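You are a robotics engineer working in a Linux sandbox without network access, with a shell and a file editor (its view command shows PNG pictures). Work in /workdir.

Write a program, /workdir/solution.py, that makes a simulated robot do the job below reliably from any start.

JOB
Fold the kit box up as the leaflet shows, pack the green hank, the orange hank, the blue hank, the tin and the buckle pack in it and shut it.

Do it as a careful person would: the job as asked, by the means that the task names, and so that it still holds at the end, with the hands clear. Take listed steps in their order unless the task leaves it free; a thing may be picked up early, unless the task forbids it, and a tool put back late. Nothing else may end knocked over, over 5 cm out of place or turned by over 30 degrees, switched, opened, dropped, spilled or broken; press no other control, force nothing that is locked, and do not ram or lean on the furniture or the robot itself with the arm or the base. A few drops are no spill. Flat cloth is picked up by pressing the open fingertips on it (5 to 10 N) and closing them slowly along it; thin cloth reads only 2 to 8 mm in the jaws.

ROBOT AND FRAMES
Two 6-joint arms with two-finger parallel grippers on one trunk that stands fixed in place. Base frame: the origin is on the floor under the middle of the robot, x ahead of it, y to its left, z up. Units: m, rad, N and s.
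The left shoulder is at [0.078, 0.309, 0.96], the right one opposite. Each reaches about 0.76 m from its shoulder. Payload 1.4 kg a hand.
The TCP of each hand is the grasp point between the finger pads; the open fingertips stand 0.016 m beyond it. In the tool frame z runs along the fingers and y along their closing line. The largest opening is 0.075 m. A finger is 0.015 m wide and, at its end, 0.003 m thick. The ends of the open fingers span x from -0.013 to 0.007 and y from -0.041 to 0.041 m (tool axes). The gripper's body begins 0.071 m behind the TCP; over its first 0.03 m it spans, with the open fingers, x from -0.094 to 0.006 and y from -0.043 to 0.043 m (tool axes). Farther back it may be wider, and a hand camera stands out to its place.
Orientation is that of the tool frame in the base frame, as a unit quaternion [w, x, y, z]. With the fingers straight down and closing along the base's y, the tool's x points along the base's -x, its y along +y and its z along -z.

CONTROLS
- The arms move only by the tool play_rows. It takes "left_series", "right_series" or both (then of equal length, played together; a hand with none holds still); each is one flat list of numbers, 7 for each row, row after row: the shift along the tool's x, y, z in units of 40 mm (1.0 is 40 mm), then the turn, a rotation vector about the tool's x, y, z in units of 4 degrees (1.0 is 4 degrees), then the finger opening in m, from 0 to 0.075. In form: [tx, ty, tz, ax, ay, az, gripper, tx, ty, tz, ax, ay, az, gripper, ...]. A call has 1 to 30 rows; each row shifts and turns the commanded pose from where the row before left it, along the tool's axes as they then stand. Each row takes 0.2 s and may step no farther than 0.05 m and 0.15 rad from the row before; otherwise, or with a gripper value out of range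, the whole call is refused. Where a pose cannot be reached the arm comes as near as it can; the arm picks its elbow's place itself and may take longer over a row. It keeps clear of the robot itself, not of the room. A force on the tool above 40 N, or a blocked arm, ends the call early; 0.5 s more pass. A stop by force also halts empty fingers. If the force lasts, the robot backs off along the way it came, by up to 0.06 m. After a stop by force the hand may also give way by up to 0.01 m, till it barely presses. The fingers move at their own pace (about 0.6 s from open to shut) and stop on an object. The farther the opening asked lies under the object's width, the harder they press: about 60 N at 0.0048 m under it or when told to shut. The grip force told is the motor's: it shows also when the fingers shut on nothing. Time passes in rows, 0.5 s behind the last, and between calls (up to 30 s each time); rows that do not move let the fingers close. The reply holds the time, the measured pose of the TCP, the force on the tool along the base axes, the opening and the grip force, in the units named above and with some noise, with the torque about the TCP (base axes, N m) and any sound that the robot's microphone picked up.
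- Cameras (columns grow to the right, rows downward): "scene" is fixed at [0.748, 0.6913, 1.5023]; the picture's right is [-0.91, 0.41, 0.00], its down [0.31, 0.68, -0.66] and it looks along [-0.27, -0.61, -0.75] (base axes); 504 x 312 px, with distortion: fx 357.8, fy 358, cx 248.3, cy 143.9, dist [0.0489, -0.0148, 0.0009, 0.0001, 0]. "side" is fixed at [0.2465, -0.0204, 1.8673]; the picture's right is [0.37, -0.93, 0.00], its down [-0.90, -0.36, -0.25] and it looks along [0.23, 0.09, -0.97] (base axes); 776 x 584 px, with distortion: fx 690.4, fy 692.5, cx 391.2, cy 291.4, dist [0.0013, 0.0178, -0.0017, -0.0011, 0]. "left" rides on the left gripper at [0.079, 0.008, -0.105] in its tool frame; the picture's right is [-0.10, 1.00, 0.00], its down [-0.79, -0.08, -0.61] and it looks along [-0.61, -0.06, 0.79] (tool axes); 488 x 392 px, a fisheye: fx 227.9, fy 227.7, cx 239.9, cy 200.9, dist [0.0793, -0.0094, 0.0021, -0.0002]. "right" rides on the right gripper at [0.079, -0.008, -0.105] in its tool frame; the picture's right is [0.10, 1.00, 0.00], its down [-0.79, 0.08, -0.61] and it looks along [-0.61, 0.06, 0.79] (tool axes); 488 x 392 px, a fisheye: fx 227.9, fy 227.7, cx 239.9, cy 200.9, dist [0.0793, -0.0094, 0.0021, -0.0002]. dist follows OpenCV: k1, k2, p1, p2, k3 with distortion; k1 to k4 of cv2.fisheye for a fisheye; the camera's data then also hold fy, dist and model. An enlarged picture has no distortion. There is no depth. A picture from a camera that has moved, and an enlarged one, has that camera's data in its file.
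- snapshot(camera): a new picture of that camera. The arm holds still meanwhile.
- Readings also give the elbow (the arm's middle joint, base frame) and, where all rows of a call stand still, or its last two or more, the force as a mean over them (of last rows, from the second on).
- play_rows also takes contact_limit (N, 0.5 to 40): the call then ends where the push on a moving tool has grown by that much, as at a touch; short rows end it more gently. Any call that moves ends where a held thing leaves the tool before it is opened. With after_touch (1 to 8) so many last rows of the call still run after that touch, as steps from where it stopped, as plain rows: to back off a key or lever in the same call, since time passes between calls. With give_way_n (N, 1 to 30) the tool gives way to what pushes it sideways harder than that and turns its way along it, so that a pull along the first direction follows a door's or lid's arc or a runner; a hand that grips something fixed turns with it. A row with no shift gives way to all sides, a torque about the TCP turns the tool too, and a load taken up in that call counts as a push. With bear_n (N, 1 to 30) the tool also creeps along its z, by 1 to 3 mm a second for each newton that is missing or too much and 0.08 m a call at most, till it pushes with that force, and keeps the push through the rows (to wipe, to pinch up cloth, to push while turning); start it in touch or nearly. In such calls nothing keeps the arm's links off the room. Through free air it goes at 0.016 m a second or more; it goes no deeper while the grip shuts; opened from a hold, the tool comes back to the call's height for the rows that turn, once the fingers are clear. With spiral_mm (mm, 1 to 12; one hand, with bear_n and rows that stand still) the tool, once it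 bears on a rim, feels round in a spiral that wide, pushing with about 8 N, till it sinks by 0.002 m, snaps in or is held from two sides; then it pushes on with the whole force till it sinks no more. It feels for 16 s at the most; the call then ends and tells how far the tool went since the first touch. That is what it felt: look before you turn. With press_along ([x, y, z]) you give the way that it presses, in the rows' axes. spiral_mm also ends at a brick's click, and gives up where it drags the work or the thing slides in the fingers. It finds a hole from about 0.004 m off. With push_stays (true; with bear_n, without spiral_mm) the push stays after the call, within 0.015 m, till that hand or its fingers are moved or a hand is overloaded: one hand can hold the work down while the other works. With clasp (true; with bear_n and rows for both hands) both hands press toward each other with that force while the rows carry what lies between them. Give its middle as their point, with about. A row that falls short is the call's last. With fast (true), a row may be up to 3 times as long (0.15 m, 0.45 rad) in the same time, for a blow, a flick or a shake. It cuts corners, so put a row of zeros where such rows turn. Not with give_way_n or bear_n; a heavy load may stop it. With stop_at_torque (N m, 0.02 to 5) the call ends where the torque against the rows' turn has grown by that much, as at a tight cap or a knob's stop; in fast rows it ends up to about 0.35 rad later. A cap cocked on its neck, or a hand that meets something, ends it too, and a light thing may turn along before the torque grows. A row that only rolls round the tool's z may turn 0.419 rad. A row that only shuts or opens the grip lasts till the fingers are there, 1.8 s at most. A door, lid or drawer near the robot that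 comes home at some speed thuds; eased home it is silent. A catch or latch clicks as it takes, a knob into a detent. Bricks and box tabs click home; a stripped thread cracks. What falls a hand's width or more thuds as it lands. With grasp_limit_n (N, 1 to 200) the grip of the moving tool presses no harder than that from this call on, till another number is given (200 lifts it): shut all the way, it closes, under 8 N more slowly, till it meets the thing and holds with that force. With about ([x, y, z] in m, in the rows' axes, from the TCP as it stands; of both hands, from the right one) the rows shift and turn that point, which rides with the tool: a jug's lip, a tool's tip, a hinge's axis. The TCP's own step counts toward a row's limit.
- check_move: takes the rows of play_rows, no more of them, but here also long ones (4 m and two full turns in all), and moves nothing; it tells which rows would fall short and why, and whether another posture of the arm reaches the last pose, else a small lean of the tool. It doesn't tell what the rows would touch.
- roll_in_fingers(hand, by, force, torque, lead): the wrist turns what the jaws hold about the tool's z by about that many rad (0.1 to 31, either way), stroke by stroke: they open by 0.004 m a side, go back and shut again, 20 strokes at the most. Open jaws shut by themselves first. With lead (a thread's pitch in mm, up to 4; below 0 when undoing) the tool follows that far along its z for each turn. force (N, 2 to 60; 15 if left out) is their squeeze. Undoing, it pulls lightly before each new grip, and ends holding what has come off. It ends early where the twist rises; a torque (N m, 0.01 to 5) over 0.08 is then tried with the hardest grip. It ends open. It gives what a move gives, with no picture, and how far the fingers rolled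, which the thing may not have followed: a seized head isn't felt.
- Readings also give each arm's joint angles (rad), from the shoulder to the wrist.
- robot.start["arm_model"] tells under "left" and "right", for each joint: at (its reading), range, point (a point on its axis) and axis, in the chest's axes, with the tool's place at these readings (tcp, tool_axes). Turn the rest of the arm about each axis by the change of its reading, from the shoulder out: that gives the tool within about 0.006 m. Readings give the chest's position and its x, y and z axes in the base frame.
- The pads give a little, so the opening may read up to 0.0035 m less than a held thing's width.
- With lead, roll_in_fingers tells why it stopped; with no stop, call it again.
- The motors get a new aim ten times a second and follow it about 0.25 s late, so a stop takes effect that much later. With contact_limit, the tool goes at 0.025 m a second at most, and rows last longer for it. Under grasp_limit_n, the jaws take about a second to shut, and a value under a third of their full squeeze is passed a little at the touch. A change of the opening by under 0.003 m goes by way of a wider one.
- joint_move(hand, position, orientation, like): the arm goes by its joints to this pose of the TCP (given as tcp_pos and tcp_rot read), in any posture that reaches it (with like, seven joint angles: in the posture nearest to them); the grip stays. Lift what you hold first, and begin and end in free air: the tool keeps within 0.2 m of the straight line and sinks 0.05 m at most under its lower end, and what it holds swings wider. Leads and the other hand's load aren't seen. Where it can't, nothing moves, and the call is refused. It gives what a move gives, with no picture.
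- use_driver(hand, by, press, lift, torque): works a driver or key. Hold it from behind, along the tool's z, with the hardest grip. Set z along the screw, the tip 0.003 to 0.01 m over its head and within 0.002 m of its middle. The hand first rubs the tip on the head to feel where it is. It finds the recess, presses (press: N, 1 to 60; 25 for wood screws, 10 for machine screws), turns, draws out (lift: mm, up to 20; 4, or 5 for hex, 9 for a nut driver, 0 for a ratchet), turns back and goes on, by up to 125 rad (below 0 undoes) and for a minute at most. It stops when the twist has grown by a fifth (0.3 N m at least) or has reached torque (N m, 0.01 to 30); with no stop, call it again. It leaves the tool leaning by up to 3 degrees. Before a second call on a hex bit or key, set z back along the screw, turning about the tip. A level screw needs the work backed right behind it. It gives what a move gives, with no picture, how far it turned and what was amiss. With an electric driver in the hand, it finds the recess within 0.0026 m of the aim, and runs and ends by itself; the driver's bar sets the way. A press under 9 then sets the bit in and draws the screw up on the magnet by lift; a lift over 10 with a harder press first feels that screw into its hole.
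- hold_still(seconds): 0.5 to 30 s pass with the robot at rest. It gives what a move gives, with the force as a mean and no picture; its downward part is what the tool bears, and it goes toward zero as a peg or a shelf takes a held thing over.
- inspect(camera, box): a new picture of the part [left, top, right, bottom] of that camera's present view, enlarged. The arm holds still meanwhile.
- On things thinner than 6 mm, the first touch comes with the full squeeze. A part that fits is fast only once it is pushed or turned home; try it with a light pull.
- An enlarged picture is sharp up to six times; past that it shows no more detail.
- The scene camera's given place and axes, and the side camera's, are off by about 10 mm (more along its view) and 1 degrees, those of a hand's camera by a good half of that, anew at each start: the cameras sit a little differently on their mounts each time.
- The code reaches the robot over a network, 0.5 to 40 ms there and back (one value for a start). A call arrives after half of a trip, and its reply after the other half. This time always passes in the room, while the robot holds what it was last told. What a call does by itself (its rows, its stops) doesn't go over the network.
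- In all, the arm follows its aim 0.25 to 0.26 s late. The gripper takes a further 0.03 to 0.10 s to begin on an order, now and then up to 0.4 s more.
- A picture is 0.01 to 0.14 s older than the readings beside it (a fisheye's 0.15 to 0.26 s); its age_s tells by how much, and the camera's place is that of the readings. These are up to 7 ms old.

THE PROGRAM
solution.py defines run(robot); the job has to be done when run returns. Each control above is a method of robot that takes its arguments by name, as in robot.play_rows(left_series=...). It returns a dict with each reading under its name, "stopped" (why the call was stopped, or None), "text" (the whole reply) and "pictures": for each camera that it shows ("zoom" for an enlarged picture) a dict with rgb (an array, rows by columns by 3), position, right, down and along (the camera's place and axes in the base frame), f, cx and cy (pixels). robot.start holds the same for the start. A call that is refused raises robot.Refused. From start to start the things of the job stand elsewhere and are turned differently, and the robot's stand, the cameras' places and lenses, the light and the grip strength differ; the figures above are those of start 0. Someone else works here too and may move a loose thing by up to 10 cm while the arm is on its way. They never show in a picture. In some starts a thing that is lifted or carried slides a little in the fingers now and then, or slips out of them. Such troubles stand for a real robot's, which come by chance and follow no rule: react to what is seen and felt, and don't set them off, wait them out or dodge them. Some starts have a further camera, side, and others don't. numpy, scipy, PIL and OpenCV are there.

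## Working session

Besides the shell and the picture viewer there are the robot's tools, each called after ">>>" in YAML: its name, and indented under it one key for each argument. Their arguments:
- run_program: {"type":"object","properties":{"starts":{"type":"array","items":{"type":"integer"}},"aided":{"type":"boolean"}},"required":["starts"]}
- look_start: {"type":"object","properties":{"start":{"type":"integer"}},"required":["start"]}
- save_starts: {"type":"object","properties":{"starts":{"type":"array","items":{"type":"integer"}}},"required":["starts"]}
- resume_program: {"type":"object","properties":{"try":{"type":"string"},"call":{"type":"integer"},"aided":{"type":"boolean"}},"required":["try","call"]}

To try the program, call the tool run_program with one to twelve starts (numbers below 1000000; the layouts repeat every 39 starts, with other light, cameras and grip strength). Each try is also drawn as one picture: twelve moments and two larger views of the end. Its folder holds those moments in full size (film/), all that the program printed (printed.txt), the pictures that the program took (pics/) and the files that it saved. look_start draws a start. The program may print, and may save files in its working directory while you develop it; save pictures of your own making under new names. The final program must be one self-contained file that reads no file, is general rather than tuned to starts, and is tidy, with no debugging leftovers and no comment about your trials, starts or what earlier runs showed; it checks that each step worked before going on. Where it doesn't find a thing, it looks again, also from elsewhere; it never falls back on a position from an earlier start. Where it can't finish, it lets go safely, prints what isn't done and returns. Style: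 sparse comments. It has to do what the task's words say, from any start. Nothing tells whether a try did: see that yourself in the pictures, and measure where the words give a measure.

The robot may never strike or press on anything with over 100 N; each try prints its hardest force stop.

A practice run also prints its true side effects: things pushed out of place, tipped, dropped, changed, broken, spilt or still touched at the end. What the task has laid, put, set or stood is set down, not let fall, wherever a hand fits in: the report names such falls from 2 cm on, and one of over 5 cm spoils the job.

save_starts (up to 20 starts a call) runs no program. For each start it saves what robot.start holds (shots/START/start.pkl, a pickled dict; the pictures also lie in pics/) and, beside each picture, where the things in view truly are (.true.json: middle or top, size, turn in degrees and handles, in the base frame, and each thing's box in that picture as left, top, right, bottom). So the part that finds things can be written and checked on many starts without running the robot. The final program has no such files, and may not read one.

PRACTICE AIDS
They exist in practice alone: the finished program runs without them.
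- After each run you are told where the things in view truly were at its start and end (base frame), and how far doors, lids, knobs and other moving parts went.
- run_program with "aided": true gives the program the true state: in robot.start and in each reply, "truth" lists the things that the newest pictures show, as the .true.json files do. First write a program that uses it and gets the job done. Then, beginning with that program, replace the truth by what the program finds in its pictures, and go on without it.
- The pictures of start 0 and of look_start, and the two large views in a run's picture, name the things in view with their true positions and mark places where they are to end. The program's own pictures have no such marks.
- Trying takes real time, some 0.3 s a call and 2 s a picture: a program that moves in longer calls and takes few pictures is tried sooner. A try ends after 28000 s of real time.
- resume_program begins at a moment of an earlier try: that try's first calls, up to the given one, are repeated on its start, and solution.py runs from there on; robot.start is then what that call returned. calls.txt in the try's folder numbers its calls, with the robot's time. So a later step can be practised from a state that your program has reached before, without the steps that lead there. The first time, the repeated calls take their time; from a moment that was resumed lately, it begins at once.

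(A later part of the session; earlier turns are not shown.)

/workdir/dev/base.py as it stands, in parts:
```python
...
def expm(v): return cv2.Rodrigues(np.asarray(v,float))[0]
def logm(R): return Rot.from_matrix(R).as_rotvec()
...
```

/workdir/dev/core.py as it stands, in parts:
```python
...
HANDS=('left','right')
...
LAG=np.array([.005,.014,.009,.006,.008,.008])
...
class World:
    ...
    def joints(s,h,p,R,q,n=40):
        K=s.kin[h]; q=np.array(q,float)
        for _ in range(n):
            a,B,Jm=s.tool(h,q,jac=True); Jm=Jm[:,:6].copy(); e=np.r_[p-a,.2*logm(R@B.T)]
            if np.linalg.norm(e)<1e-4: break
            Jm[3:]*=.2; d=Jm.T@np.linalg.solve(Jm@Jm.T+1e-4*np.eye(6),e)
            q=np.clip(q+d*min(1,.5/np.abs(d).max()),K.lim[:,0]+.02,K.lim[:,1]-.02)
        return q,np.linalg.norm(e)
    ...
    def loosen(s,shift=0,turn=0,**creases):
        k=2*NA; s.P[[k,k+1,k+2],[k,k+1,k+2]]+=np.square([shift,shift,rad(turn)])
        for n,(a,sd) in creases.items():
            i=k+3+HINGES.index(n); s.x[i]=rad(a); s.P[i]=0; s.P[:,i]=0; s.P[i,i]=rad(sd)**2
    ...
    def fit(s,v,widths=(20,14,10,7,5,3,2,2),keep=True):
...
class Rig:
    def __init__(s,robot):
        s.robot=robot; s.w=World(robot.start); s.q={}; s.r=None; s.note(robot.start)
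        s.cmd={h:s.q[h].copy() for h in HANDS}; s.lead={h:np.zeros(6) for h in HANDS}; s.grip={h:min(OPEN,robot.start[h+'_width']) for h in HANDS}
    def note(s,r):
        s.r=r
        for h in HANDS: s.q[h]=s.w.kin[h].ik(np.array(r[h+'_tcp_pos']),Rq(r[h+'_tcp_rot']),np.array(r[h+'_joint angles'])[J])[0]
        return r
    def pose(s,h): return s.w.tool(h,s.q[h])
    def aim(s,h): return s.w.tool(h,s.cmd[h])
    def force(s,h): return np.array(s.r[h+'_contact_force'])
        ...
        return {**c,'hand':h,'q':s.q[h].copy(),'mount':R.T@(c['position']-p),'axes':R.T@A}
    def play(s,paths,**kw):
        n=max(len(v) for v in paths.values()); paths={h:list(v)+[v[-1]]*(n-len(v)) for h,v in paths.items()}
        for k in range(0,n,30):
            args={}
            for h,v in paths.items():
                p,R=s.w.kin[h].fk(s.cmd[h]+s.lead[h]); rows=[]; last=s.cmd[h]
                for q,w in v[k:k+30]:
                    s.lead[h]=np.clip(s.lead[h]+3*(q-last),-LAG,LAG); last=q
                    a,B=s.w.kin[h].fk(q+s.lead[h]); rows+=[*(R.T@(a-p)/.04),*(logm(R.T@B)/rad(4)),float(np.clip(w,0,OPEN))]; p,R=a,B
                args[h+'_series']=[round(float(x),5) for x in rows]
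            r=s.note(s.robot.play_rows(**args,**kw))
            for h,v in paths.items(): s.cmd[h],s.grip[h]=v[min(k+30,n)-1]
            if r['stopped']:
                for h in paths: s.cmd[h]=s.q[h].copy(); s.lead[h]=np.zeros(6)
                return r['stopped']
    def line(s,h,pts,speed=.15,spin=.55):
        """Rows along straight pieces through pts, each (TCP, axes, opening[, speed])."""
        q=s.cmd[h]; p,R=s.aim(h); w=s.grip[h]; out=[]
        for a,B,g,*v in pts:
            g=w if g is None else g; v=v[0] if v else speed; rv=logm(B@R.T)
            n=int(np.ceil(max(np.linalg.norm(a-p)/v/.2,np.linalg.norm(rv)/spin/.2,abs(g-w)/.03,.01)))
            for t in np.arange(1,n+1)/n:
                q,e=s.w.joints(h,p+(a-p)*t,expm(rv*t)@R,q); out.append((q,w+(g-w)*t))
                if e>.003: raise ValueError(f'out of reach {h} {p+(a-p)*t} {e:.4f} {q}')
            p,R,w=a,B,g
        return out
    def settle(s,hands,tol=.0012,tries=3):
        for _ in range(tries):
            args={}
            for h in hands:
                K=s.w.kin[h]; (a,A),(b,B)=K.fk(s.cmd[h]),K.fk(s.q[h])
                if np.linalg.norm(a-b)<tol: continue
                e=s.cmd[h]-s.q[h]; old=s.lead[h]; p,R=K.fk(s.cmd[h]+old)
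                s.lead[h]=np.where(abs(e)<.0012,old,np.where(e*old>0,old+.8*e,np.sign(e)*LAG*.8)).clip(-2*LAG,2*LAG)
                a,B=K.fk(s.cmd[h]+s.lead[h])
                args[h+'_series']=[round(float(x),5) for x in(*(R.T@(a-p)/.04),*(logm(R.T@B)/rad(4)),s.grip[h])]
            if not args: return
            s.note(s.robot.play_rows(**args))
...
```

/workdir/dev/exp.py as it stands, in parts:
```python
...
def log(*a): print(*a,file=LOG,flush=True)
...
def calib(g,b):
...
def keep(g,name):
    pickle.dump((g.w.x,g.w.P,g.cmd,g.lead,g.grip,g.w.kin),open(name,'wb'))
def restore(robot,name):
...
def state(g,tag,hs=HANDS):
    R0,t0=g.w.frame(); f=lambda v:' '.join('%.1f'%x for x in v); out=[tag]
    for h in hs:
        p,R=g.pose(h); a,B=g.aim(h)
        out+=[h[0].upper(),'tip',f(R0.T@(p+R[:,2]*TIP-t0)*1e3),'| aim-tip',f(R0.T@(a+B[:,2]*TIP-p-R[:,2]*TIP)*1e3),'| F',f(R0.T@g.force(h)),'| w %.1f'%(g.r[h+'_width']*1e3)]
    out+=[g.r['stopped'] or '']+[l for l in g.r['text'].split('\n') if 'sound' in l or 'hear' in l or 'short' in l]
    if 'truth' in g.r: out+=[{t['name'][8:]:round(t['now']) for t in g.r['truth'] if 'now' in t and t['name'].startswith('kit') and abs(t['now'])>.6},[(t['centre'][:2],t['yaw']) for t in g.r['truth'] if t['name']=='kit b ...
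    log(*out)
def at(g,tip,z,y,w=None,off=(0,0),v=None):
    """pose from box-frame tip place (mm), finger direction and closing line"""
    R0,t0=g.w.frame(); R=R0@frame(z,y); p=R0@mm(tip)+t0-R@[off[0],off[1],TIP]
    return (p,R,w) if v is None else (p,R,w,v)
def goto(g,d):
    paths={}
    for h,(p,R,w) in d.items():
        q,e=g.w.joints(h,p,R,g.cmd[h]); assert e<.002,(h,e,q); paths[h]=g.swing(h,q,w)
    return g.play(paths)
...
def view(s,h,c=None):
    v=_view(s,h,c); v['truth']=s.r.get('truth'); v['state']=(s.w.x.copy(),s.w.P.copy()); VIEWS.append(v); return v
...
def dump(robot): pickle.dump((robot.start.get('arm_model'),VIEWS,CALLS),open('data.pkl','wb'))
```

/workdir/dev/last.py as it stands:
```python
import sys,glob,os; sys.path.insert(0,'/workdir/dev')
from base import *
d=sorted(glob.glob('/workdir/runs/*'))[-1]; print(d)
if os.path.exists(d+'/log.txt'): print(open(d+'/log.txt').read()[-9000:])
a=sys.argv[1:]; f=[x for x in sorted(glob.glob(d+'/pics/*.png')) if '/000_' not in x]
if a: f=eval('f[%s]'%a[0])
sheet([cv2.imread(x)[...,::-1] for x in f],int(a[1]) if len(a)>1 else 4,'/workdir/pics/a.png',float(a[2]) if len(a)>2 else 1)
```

```bash
cd /workdir; python3 dev/last.py 8:18 5 .7
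```

```text
/workdir/runs/009_start0
left [-0.7289  0.0401 -0.3787  0.1714  1.3172  1.6518] [0.0013 0.0005 0.0008]
right [ 0.6479 -0.2537  0.0385 -3.4524  0.9635  3.4563] [-0.0021 -0.0009 -0.0024]
above L tip 0.3 109.7 38.6 | aim-tip -0.3 0.3 1.4 | F 4.7 -1.4 -0.2 | w 0.0 R tip -165.7 -21.3 40.3 | aim-tip -0.3 1.3 -0.3 | F 3.0 1.1 -1.6 | w 0.3  {} [([0.477, -0.028], 5.0)]
settled L tip 0.5 110.7 40.5 | aim-tip -0.5 -0.7 -0.5 | F 1.3 -0.2 0.1 | w 0.0 R tip -165.9 -19.6 40.2 | aim-tip -0.1 -0.4 -0.2 | F -2.3 -1.9 0.3 | w 0.3  {} [([0.477, -0.028], 5.0)]
(141, 141) [-0.0007  0.0025 -0.0011  0.0121  0.0042  0.002 ]
(117, 110) [-0.0034 -0.0022 -0.0007 -0.0022  0.0059 -0.0045]
press L tip 4.2 107.7 5.1 | aim-tip -4.2 2.4 -15.1 | F -2.5 2.0 9.0 | w 0.0 R tip -162.3 -19.5 10.6 | aim-tip 0.3 -0.5 -0.6 | F -0.1 0.0 1.8 | w 0.3  {} [([0.481, -0.031], 5.0)]
touch R tip -164.3 -20.5 2.9 | aim-tip 2.3 0.5 -0.9 | F 0.1 -0.3 4.7 | w 0.3  {} [([0.481, -0.031], 5.0)]
edge R tip -162.0 -21.4 2.9 | aim-tip 17.0 1.3 -1.9 | F -7.5 -1.4 7.0 | w 0.3  {} [([0.481, -0.031], 5.0)]
arc10 R tip -152.7 -18.5 7.3 | aim-tip 6.9 -1.5 1.4 | F 0.6 0.4 -1.8 | w 0.3  {} [([0.481, -0.031], 5.0)]
arc20 R tip -145.1 -17.2 16.8 | aim-tip 1.3 -2.8 0.3 | F -1.4 0.8 -2.3 | w 0.3  {} [([0.481, -0.031], 5.0)]
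arc35 R tip -139.7 -19.0 29.6 | aim-tip 1.4 -1.0 -0.9 | F -1.0 0.3 -2.6 | w 0.3  {} [([0.481, -0.031], 5.0)]
arc50 R tip -132.3 -18.8 39.2 | aim-tip 1.8 -1.2 -0.8 | F -0.0 1.6 -2.6 | w 0.3  {} [([0.481, -0.031], 5.0)]
arc70 R tip -118.3 -21.0 40.6 | aim-tip 1.4 1.0 1.4 | F -0.1 1.5 0.0 | w 0.3  {} [([0.481, -0.031], 5.0)]
arc90 R tip -103.4 -21.5 41.7 | aim-tip 1.9 1.4 0.4 | F -4.9 -0.1 -0.2 | w 0.3  {} [([0.481, -0.031], 5.0)]
arc110 R tip -87.4 -21.2 29.4 | aim-tip 1.3 1.2 0.6 | F -6.3 -1.5 0.3 | w 0.3  {} [([0.481, -0.031], 5.0)]
arc125 R tip -77.0 -19.5 29.7 | aim-tip 1.3 -0.5 0.3 | F -4.9 -0.7 0.7 | w 0.3  {} [([0.481, -0.031], 5.0)]
off R tip -150.3 -60.6 101.0 | aim-tip 0.3 0.6 -1.0 | F 1.8 1.5 -1.7 | w 0.3  {} [([0.481, -0.031], 5.0)]
wait R tip -150.6 -60.9 100.9 | aim-tip 0.6 0.9 -0.9 | F 2.5 0.9 -0.3 | w 0.3  {} [([0.481, -0.031], 5.0)]
wait R tip -150.7 -61.1 100.9 | aim-tip 0.7 1.1 -0.8 | F 2.0 1.1 0.0 | w 0.3  {} [([0.481, -0.031], 5.0)]
```

View /workdir/pics/a.png

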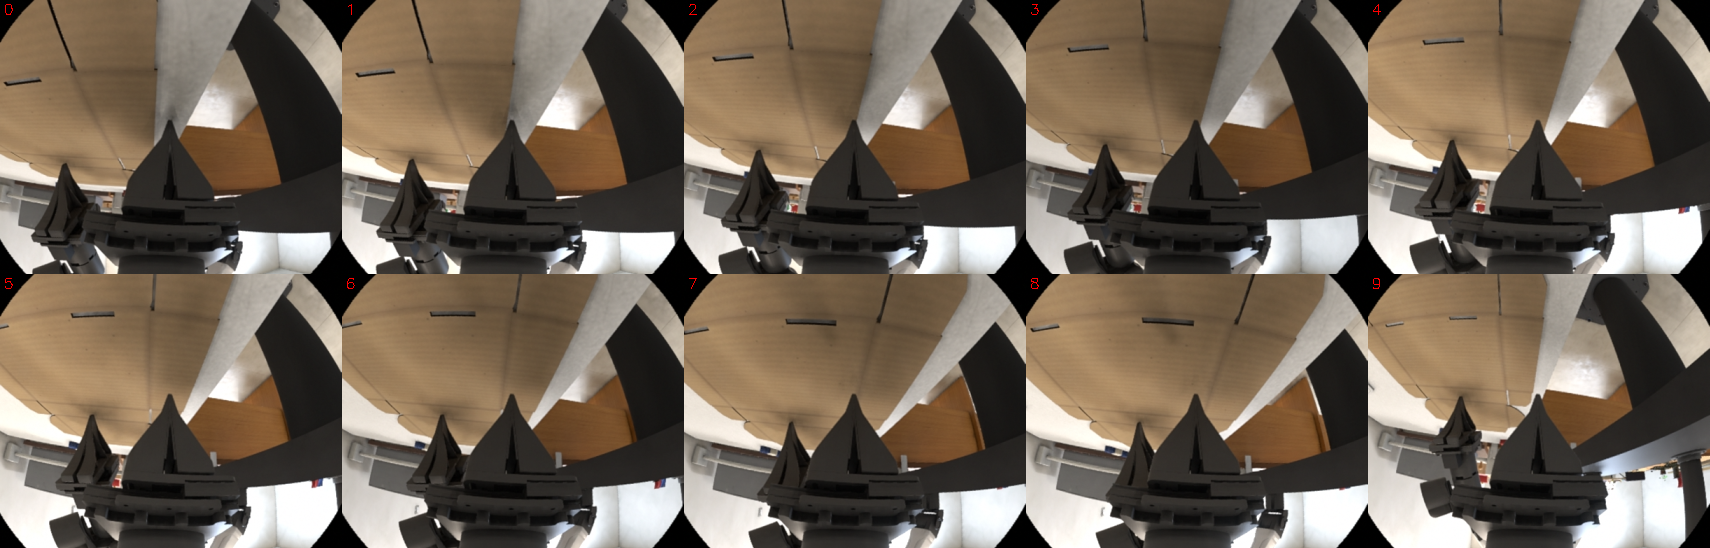

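```bash
cd /workdir; python3 - <<'EOF'
s=open('dev/core.py').read()
s=s.replace("LAG=np","STIFF=np.array([80,80,80,10,10,10.])\nLAG=np")
a=s.index("    def play("); b=s.index("    def line(")
s=s[:a]+'''    def sent(s,h): return s.w.kin[h].fk(s.cmd[h]+s.lead[h]+s.bend[h])
    def play(s,paths,**kw):
        n=max(len(v) for v in paths.values()); paths={h:list(v)+[v[-1]]*(n-len(v)) for h,v in paths.items()}
        for k in range(0,n,30):
            args={}
            for h,v in paths.items():
                p,R=s.sent(h); rows=[]
                for q,w,*f in v[k:k+30]:
                    s.lead[h]=np.clip(s.lead[h]+3*(q-s.cmd[h]),-LAG,LAG); s.cmd[h]=q; s.grip[h]=w
                    s.push[h]=f[0] if f else np.zeros(3); _,B,Jm=s.w.kin[h].jac(q)
                    s.bend[h]=Jm.T@np.r_[s.push[h],np.cross(B[:,2]*TIP,s.push[h])]/STIFF
                    a,B=s.sent(h); rows+=[*(R.T@(a-p)/.04),*(logm(R.T@B)/rad(4)),float(np.clip(w,0,OPEN))]; p,R=a,B
                args[h+'_series']=[round(float(x),5) for x in rows]
            r=s.note(s.robot.play_rows(**args,**kw))
            if r['stopped']:
                for h in paths: s.cmd[h]=s.q[h].copy(); s.lead[h]=np.zeros(6); s.bend[h]=np.zeros(6); s.push[h]=np.zeros(3)
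                return r['stopped']
'''+s[b:]
a=s.index("    def line("); b=s.index("    def settle(")
s=s[:a]+'''    def line(s,h,pts,speed=.15,spin=.5):
        """Rows along straight pieces through pts, each (TCP, axes, opening, push)."""
        q=s.cmd[h]; p,R=s.aim(h); w=s.grip[h]; f=s.push[h]; out=[]
        for a,B,g,*F in pts:
            g=w if g is None else g; F=F[0] if F else np.zeros(3); rv=logm(B@R.T)
            n=int(np.ceil(max(np.linalg.norm(a-p)/speed/.2,np.linalg.norm(rv)/spin/.2,abs(g-w)/.03,np.linalg.norm(F-f)/4,.01)))
            for t in np.arange(1,n+1)/n:
                q,e=s.w.joints(h,p+(a-p)*t,expm(rv*t)@R,q); out.append((q,w+(g-w)*t,f+(F-f)*t))
                if e>.003: raise ValueError(f'out of reach {h} {p+(a-p)*t} {e:.4f} {q}')
            p,R,w,f=a,B,g,F
        return out
'''+s[b:]
s=s.replace("p,R=K.fk(s.cmd[h]+old)","p,R=s.sent(h)").replace("a,B=K.fk(s.cmd[h]+s.lead[h])\n","a,B=s.sent(h)\n")
s=s.replace("s.lead={h:np.zeros(6) for h in HANDS};","s.lead={h:np.zeros(6) for h in HANDS}; s.bend={h:np.zeros(6) for h in HANDS}; s.push={h:np.zeros(3) for h in HANDS};")
open('dev/core.py','w').write(s)
s=open('dev/exp.py').read()
s=s.replace("g.cmd,g.lead,","g.cmd,g.lead,g.bend,g.push,")
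s=s.replace("off=(0,0),v=None","F=(0,0,0),off=(0,0)").replace("return (p,R,w) if v is None else (p,R,w,v)","return p,R,w,R0@np.array(F,float)").replace("for h,(p,R,w) in d.items()","for h,(p,R,w,_) in d.items()")
s=s.replace("        p,R=g.pose(h); a,B=g.aim(h)\n","        p,R=g.pose(h); a,B=g.aim(h); CALLS.append((h,g.cmd[h]+g.lead[h]+g.bend[h]-g.q[h],-g.w.kin[h].jac(g.q[h])[2].T@np.r_[g.force(h),g.r[h+'_torque']]))\n")
open('dev/exp.py','w').write(s)
EOF
cat > solution.py <<'EOF'
import sys; sys.path.insert(0,'/workdir/dev')
from exp import *
def run(robot):
    g=Rig(robot); calib(g,[.477,-.028,rad(5)]); keep(g,'cal.pkl')
    zl,yl=[0.2,-.6,-1],[1,0,0]
    zr,yr=[0,.15,-1],[-1,0,0]
    def go(tag,*pts,v=.03,pic=True,F=(0,0,0)):
        g.play({'right':g.line('right',[at(g,P,zr,yr,0,F) for P in pts],v)})
        if pic: g.view('right')
        state(g,tag,['right'])
    goto(g,{'left':at(g,[0,125,30],zl,yl,0),'right':at(g,[-166,-30,30],zr,yr,0)})
    g.settle(HANDS)
    for h in HANDS: g.w.fit(g.view(h))
    g.play({'left':g.line('left',[at(g,[0,125,5],zl,yl,0),at(g,[0,125,5],zl,yl,0,(0,0,-12))],.05),'right':g.line('right',[at(g,[-162,-30,10],zr,yr,0)],.05)}); state(g,'press')
    g.w.loosen(.003,1); g.w.fit(g.view('right'))
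    go('touch',[-161,-30,1],pic=False,F=(0,0,-1))
    go('edge',[-157,-30,1.5],F=(5,0,0))
    for a in (10,20,35,50,70,90,110,125):
        r=55.5; c,s_=np.cos(rad(a)),np.sin(rad(a))
        if a<60: go('arc%d'%a,[-101.5-r*c-1,-30,1+r*s_],F=(4*c+s_,0,c-4*s_))
        else: go('arc%d'%a,[-101.5-r*c-2,-30,min(42,r*s_-8)])
    go('off',[-130,-30,45],[-150,-60,100],v=.05)
    for k in range(2):
        g.note(robot.hold_still(seconds=5)); g.view('right'); state(g,'wait',['right'])
    keep(g,'end.pkl'); dump(robot)
    D=np.array([c[1] for c in CALLS]); T=np.array([c[2] for c in CALLS]); log('K',(D*T).sum(0)/(D*D).sum(0))
EOF
```

```text
(no output)
```

>>> run_program:
  starts: [0]
  aided: true

```text
start 0: the program ran to its end; ended at 41 s after 42 calls; force stops 0; side effects: kit back is still touched; picture: runs/010_start0/film.png
truly, at the start (base frame, m): kit box middle [0.477, -0.028, 0.741], turned 5.0 degrees; green hank middle [0.458, -0.31, 0.75], turned 135.0 degrees; kit box inside top [0.477, -0.026, 0.743], turned 5.0 degrees; orange hank middle [0.44, -0.417, 0.75], turned 129.0 degrees; blue hank middle [0.595, 0.379, 0.75], turned 136.0 degrees; tin middle [0.575, -0.369, 0.749], turned -84.0 degrees; buckle pack middle [0.365, 0.397, 0.749], turned -157.0 degrees; cord end fuser plug middle [0.38, 0.553, 0.83], turned 180.0 degrees; charging pad plug middle [0.1, 0.553, 0.83], turned 180.0 degrees; kit box left front ear middle [0.359, -0.146, 0.741], turned to -0.0 degrees (shut 90.0, open 0.0); cord end fuser cord middle [0.379, 0.641, 0.76]; kit box lid flap middle [0.451, 0.281, 0.741], turned to 0.0 degrees (shut 90.0, open 0.0); kit box left side middle [0.349, -0.039, 0.741], turned to 0.0 degrees (shut 90.0, open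 0.0); kit box left lid wing middle [0.342, 0.176, 0.741], turned to 0.0 degrees (shut 90.0, open 0.0); kit box wall top middle [0.489, -0.166, 0.741], turned to -0.0 degrees (shut 90.0, open 0.0); kit box front wall middle [0.486, -0.136, 0.741], turned to -0.0 degrees (shut 90.0, open 0.0)
truly, at the end (base frame, m): kit box middle [0.487, -0.028, 0.742], turned 8.0 degrees; green hank middle [0.458, -0.31, 0.75], turned 135.0 degrees; kit box inside top [0.487, -0.026, 0.743], turned 8.0 degrees; orange hank middle [0.44, -0.417, 0.75], turned 129.0 degrees; blue hank middle [0.595, 0.379, 0.75], turned 136.0 degrees; tin middle [0.575, -0.369, 0.749], turned -84.0 degrees; buckle pack middle [0.365, 0.397, 0.749], turned -157.0 degrees; kit box back wall middle [0.472, 0.08, 0.741], turned to -0.0 degrees (shut 90.0, open 0.0); kit box lid middle [0.458, 0.182, 0.742], turned to 0.4 degrees (shut 90.0, open 0.0); kit box left back ear middle [0.346, 0.062, 0.742], turned to 1.0 degrees (shut 90.0, open 0.0); kit box left side middle [0.36, -0.045, 0.742], turned to 0.7 degrees (shut 90.0, open 0.0); kit box left front ear middle [0.375, -0.151, 0.742], turned to -0.2 degrees (shut 90.0, open 0.0); kit box right back ear middle [0.599, 0.096, 0.742], turned to 1.0 degrees (shut 90.0, open 0.0); kit box left lid wing middle [0.341, 0.169, 0.742], turned to 0.1 degrees (shut 90.0, open 0.0); kit box right lid wing middle [0.574, 0.201, 0.742], turned to 0.2 degrees (shut 90.0, open 0.0); kit box lid flap middle [0.445, 0.279, 0.743], turned to -0.0 degrees (shut 90.0, open 0.0)
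truly, parts that move: kit box left front ear turns from 90 (shut) to 0 (open) degrees: -0 at the start, -0.2 to -0 on the way, -0.2 at the end; kit box lid flap turns from 90 (shut) to 0 (open) degrees: 0 at the start, 0 to 0 on the way, -0 at the end; kit box left side turns from 90 (shut) to 0 (open) degrees: 0 at the start, 0 to 4.5 on the way, 0.7 at the end; kit box left lid wing turns from 90 (shut) to 0 (open) degrees: 0 at the start, 0 to 0.1 on the way, 0.1 at the end; kit box wall top turns from 90 (shut) to 0 (open) degrees: -0 at the start, -0 to -0 on the way, -0 at the end; kit box front wall turns from 90 (shut) to 0 (open) degrees: -0 at the start, -0 to -0 on the way, -0 at the end; kit box lid turns from 90 (shut) to 0 (open) degrees: 0 at the start, 0 to 4.8 on the way, 0.4 at the end; kit box inner wall turns from 90 (shut) to 0 (open) degrees: -0 at the start, -0 to -0 on the way, -0 at the end
```

```bash
cd /workdir; python3 dev/last.py 9:19 5 .7
```

```text
/workdir/runs/010_start0
left [-0.7047  0.0347 -0.4092  0.1982  1.3553  1.7144] [0.0012 0.0005 0.0008]
right [ 0.6306 -0.2398  0.0155 -3.4077  0.9718  3.4657] [-0.0021 -0.0008 -0.0024]
press L tip -5.1 127.1 3.8 | aim-tip 5.1 -2.1 1.2 | F 0.5 -0.1 13.9 | w 0.0 R tip -162.8 -30.6 9.7 | aim-tip 0.8 0.5 0.3 | F -2.9 -1.2 0.5 | w 0.3  {} [([0.477, -0.028], 5.0)]
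touch R tip -162.0 -30.5 1.2 | aim-tip 1.1 0.4 -0.2 | F -4.5 -1.8 3.1 | w 0.3  {} [([0.477, -0.028], 5.0)]
edge R tip -149.2 -31.5 3.4 | aim-tip -7.8 1.5 -1.9 | F -9.4 -4.3 0.8 | w 0.3  {'left side': 1} [([0.482, -0.027], 6.0)]
arc10 R tip -149.0 -31.3 8.2 | aim-tip -8.3 1.3 2.4 | F -4.5 -0.4 -4.2 | w 0.3  {'back wall': 1, 'left side': 2, 'left back ear': 1, 'right back ear': 1} [([0.482, -0.027], 6.0)]
arc20 R tip -148.6 -30.8 16.8 | aim-tip -6.1 0.8 3.2 | F -4.6 0.2 -3.9 | w 0.3  {'back wall': 2, 'left side': 4, 'lid': 2, 'left back ear': 2, 'right back ear': 2} [([0.482, -0.027], 6.0)]
arc35 R tip -148.3 -30.2 27.0 | aim-tip 0.3 0.2 5.9 | F -4.7 -0.4 -4.1 | w 0.3  {'back wall': 3, 'left side': 4, 'lid': 5, 'left back ear': 3, 'right back ear': 3} [([0.482, -0.026], 6.0)]
arc50 R tip -121.8 -24.8 42.5 | aim-tip -16.3 -5.2 1.0 | F -1.0 0.5 -1.8 | w 0.3  {'left side': 1, 'left back ear': 1, 'right back ear': 1} [([0.487, -0.028], 8.0)]
arc70 R tip -123.4 -30.8 41.2 | aim-tip 0.9 0.8 0.9 | F -4.0 -1.1 0.9 | w 0.3  {'left side': 1, 'left back ear': 1, 'right back ear': 1} [([0.487, -0.028], 8.0)]
arc90 R tip -103.6 -31.2 40.4 | aim-tip 0.0 1.2 1.7 | F -8.0 -4.2 0.8 | w 0.3  {'left side': 1, 'left back ear': 1, 'right back ear': 1} [([0.487, -0.028], 8.0)]
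arc110 R tip -86.0 -30.7 41.8 | aim-tip 1.4 0.7 0.2 | F -5.2 -1.7 0.5 | w 0.3  {'left side': 1, 'left back ear': 1, 'right back ear': 1} [([0.487, -0.028], 8.0)]
arc125 R tip -72.3 -31.1 36.8 | aim-tip 0.6 1.0 0.7 | F -6.0 -2.2 1.1 | w 0.3  {'left side': 1, 'left back ear': 1, 'right back ear': 1} [([0.487, -0.028], 8.0)]
off R tip -150.6 -60.2 98.9 | aim-tip 0.6 0.2 1.1 | F 3.2 2.7 -0.3 | w 0.3  {'left back ear': 1, 'left side': 1, 'right back ear': 1} [([0.487, -0.028], 8.0)]
wait R tip -150.8 -60.6 98.8 | aim-tip 0.8 0.6 1.2 | F 2.8 2.1 -0.5 | w 0.3  {'left back ear': 1, 'left side': 1, 'right back ear': 1} [([0.487, -0.028], 8.0)]
wait R tip -151.0 -60.7 98.8 | aim-tip 1.0 0.7 1.2 | F 2.7 2.3 0.2 | w 0.3  {'left back ear': 1, 'left side': 1, 'right back ear': 1} [([0.487, -0.028], 8.0)]
K [ 52.477   53.8783 105.9657  17.6092  13.3028  12.6829]
```

View /workdir/pics/a.png

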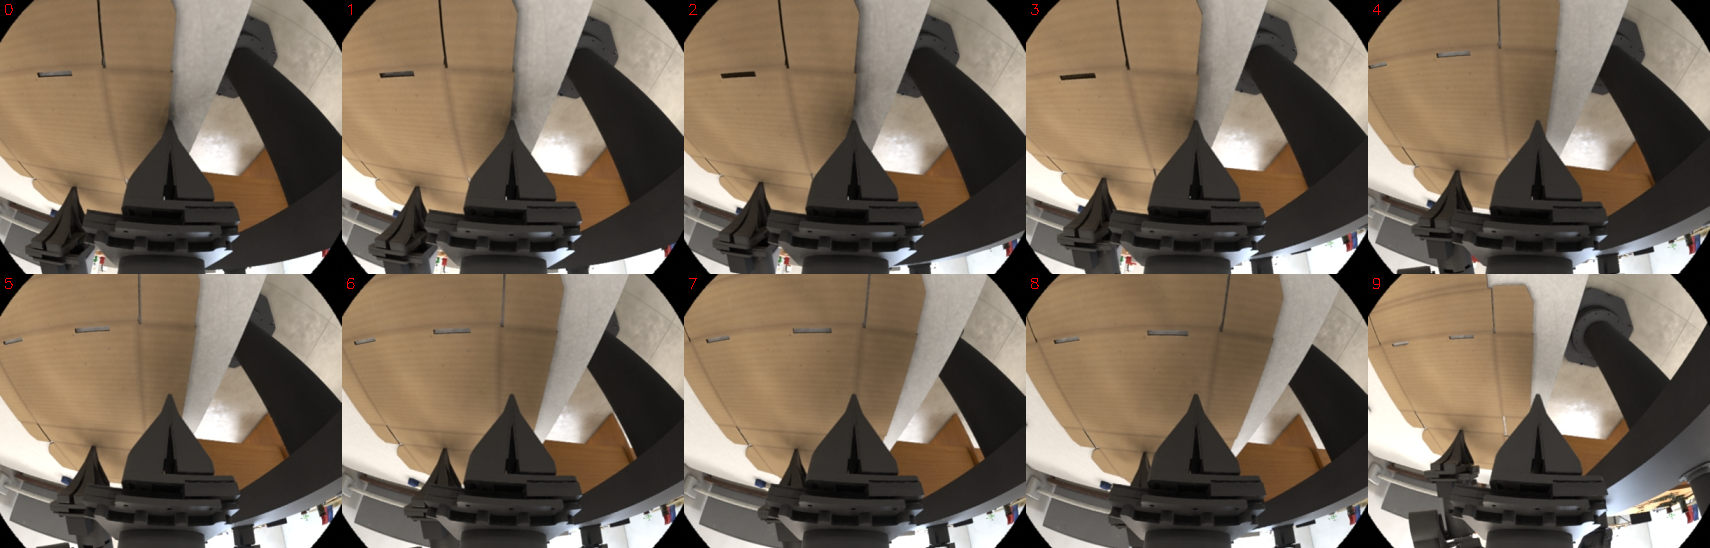

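```bash
cd /workdir && ls -la . dev runs && wc -l dev/*.py && cat dev/base.py
```

```text
.:
total 36
drwxr-xr-x  7 agent agent 4096 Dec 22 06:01 .
drwxr-xr-x 22 root  root  4096 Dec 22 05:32 ..
drwxr-xr-x  3 agent agent 4096 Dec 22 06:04 dev
drwxr-xr-x  2 agent agent 4096 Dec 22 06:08 pics
drwxr-xr-x 10 agent agent 4096 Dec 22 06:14 runs
drwxr-xr-x 41 agent agent 4096 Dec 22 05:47 shots
-rw-r--r--  1 agent agent 1386 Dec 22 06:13 solution.py
drwxr-xr-x  3 agent agent 4096 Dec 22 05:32 start0

dev:
total 48
drwxr-xr-x 3 agent agent  4096 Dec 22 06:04 .
drwxr-xr-x 7 agent agent  4096 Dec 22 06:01 ..
drwxr-xr-x 2 agent agent  4096 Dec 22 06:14 __pycache__
-rw-r--r-- 1 agent agent  3487 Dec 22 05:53 base.py
-rw-r--r-- 1 agent agent 12791 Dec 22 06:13 core.py
-rw-r--r-- 1 agent agent  2821 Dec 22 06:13 exp.py
-rw-r--r-- 1 agent agent   439 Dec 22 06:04 last.py
-rw-r--r-- 1 agent agent  4484 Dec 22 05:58 model.py

runs:
total 40
drwxr-xr-x 10 agent agent 4096 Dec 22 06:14 .
drwxr-xr-x  7 agent agent 4096 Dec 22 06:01 ..
drwxr-xr-x  4 agent agent 4096 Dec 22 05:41 002_start0
drwxr-xr-x  4 agent agent 4096 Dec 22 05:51 004_start0
drwxr-xr-x  4 agent agent 4096 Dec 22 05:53 005_start0
drwxr-xr-x  4 agent agent 4096 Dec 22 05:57 006_start0
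drwxr-xr-x  4 agent agent 4096 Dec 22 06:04 007_start0
drwxr-xr-x  4 agent agent 4096 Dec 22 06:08 008_start0
drwxr-xr-x  4 agent agent 4096 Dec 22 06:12 009_start0
drwxr-xr-x  4 agent agent 4096 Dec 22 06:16 010_start0
   66 dev/base.py
  212 dev/core.py
   47 dev/exp.py
    7 dev/last.py
   75 dev/model.py
  407 total
import numpy as np, cv2, pickle, time, os, json
from scipy.spatial.transform import Rotation as Rot
np.set_printoptions(precision=4, suppress=True, linewidth=200)
def Rq(q): return Rot.from_quat([q[1],q[2],q[3],q[0]]).as_matrix()
def qR(R):
    x,y,z,w=Rot.from_matrix(R).as_quat(); return [float(w),float(x),float(y),float(z)]
def expm(v): return cv2.Rodrigues(np.asarray(v,float))[0]
def logm(R): return Rot.from_matrix(R).as_rotvec()
def unit(v): v=np.asarray(v,float); return v/np.linalg.norm(v)
def frame(z,y):
    z=unit(z); y=np.asarray(y,float); y=unit(y-z*(y@z)); return np.c_[np.cross(y,z),y,z]
def Rz(a): return expm([0,0,a])
rad=np.radians; deg=np.degrees
J=[0,1,3,4,5,6]
class Kin:
    def __init__(s,m,chest=(0,0,.96)):
        s.q0=np.array(m['at'])[J]; s.lim=np.array(m['range'])[J]
        s.pt=np.array(m['point'])[J]+chest; s.ax=np.array([unit(a) for a in np.array(m['axis'])[J]])
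        s.p=np.array(m['tcp'])+chest; A=np.array(m['tool_axes']).T; u,_,v=np.linalg.svd(A); s.R=u@v
    def fk(s,q,full=False):
        R=np.eye(3); t=np.zeros(3); P=[];A=[]
        for i in range(6):
            P.append(R@s.pt[i]+t); A.append(R@s.ax[i])
            E=expm(s.ax[i]*(q[i]-s.q0[i])); t=t+R@(s.pt[i]-E@s.pt[i]); R=R@E
        p=R@s.p+t; R=R@s.R
        if full: return p,R,np.array(P),np.array(A)
        return p,R
    def jac(s,q):
        p,R,P,A=s.fk(q,True); return p,R,np.vstack([np.cross(A,p-P).T,A.T])
    def ik(s,p,R,q=None,n=40):
        q=np.array(s.q0 if q is None else q,float)
        for _ in range(n):
            a,B,Jm=s.jac(q); e=np.r_[p-a,.2*logm(R@B.T)]
            if np.linalg.norm(e)<2e-4: break
            Jm[3:]*=.2
            d=Jm.T@np.linalg.solve(Jm@Jm.T+1e-4*np.eye(6),e)
            q=np.clip(q+d*min(1,.5/np.abs(d).max()),s.lim[:,0],s.lim[:,1])
        return q,np.linalg.norm(e)
def project(c,P):
    P=np.asarray(P,float); Q=(P-c['position'])@np.array([c['right'],c['down'],c['along']]).T
    x,y,z=Q[...,0],Q[...,1],Q[...,2]
    if c.get('model')=='fisheye':
        r=np.hypot(x,y)+1e-12; t=np.arctan2(r,z); k=c['dist']; t2=t*t
        d=t*(1+t2*(k[0]+t2*(k[1]+t2*(k[2]+t2*k[3]))))/r; u,v=x*d,y*d
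    else:
        z=np.maximum(z,1e-3); u,v=x/z,y/z
        if 'dist' in c:
            k=c['dist']; r2=u*u+v*v; g=1+r2*(k[0]+r2*(k[1]+r2*k[4]))
            u,v=u*g+2*k[2]*u*v+k[3]*(r2+2*u*u), v*g+k[2]*(r2+2*v*v)+2*k[3]*u*v
    return np.stack([c['f']*u+c['cx'],c.get('fy',c['f'])*v+c['cy']],-1)
def loadpic(path):
    c=json.load(open(path+'.json')); c={k:(np.array(v,float) if isinstance(v,list) else v) for k,v in c.items()}
    c['rgb']=cv2.imread(path+'.png')[...,::-1].copy(); return c
def save(path,rgb): cv2.imwrite(path,np.ascontiguousarray(rgb[...,::-1]))
def sheet(ims,cols,path,scale=1):
    ims=[cv2.resize(i,None,fx=scale,fy=scale,interpolation=cv2.INTER_AREA if scale<1 else cv2.INTER_CUBIC) for i in ims]
    h=max(i.shape[0] for i in ims); w=max(i.shape[1] for i in ims); n=-(-len(ims)//cols)
    W=np.full((n*h,cols*w,3),255,np.uint8)
    for k,i in enumerate(ims):
        W[k//cols*h:k//cols*h+i.shape[0],k%cols*w:k%cols*w+i.shape[1]]=i
        cv2.putText(W,str(k),(k%cols*w+3,k//cols*h+14),0,.5,(255,0,0),1)
    save(path,W)
def zoom(robot,name,c,P,half):
    u=project(c,P); H,W=c['rgb'].shape[:2]; hy=half*H/W if name in('side','scene') else half
    x=np.clip(u[0],half,W-half); y=np.clip(u[1],hy,H-hy)
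    return robot.inspect(camera=name,box=[int(x-half),int(y-hy),int(x+half),int(y+hy)])['pictures']['zoom']
```

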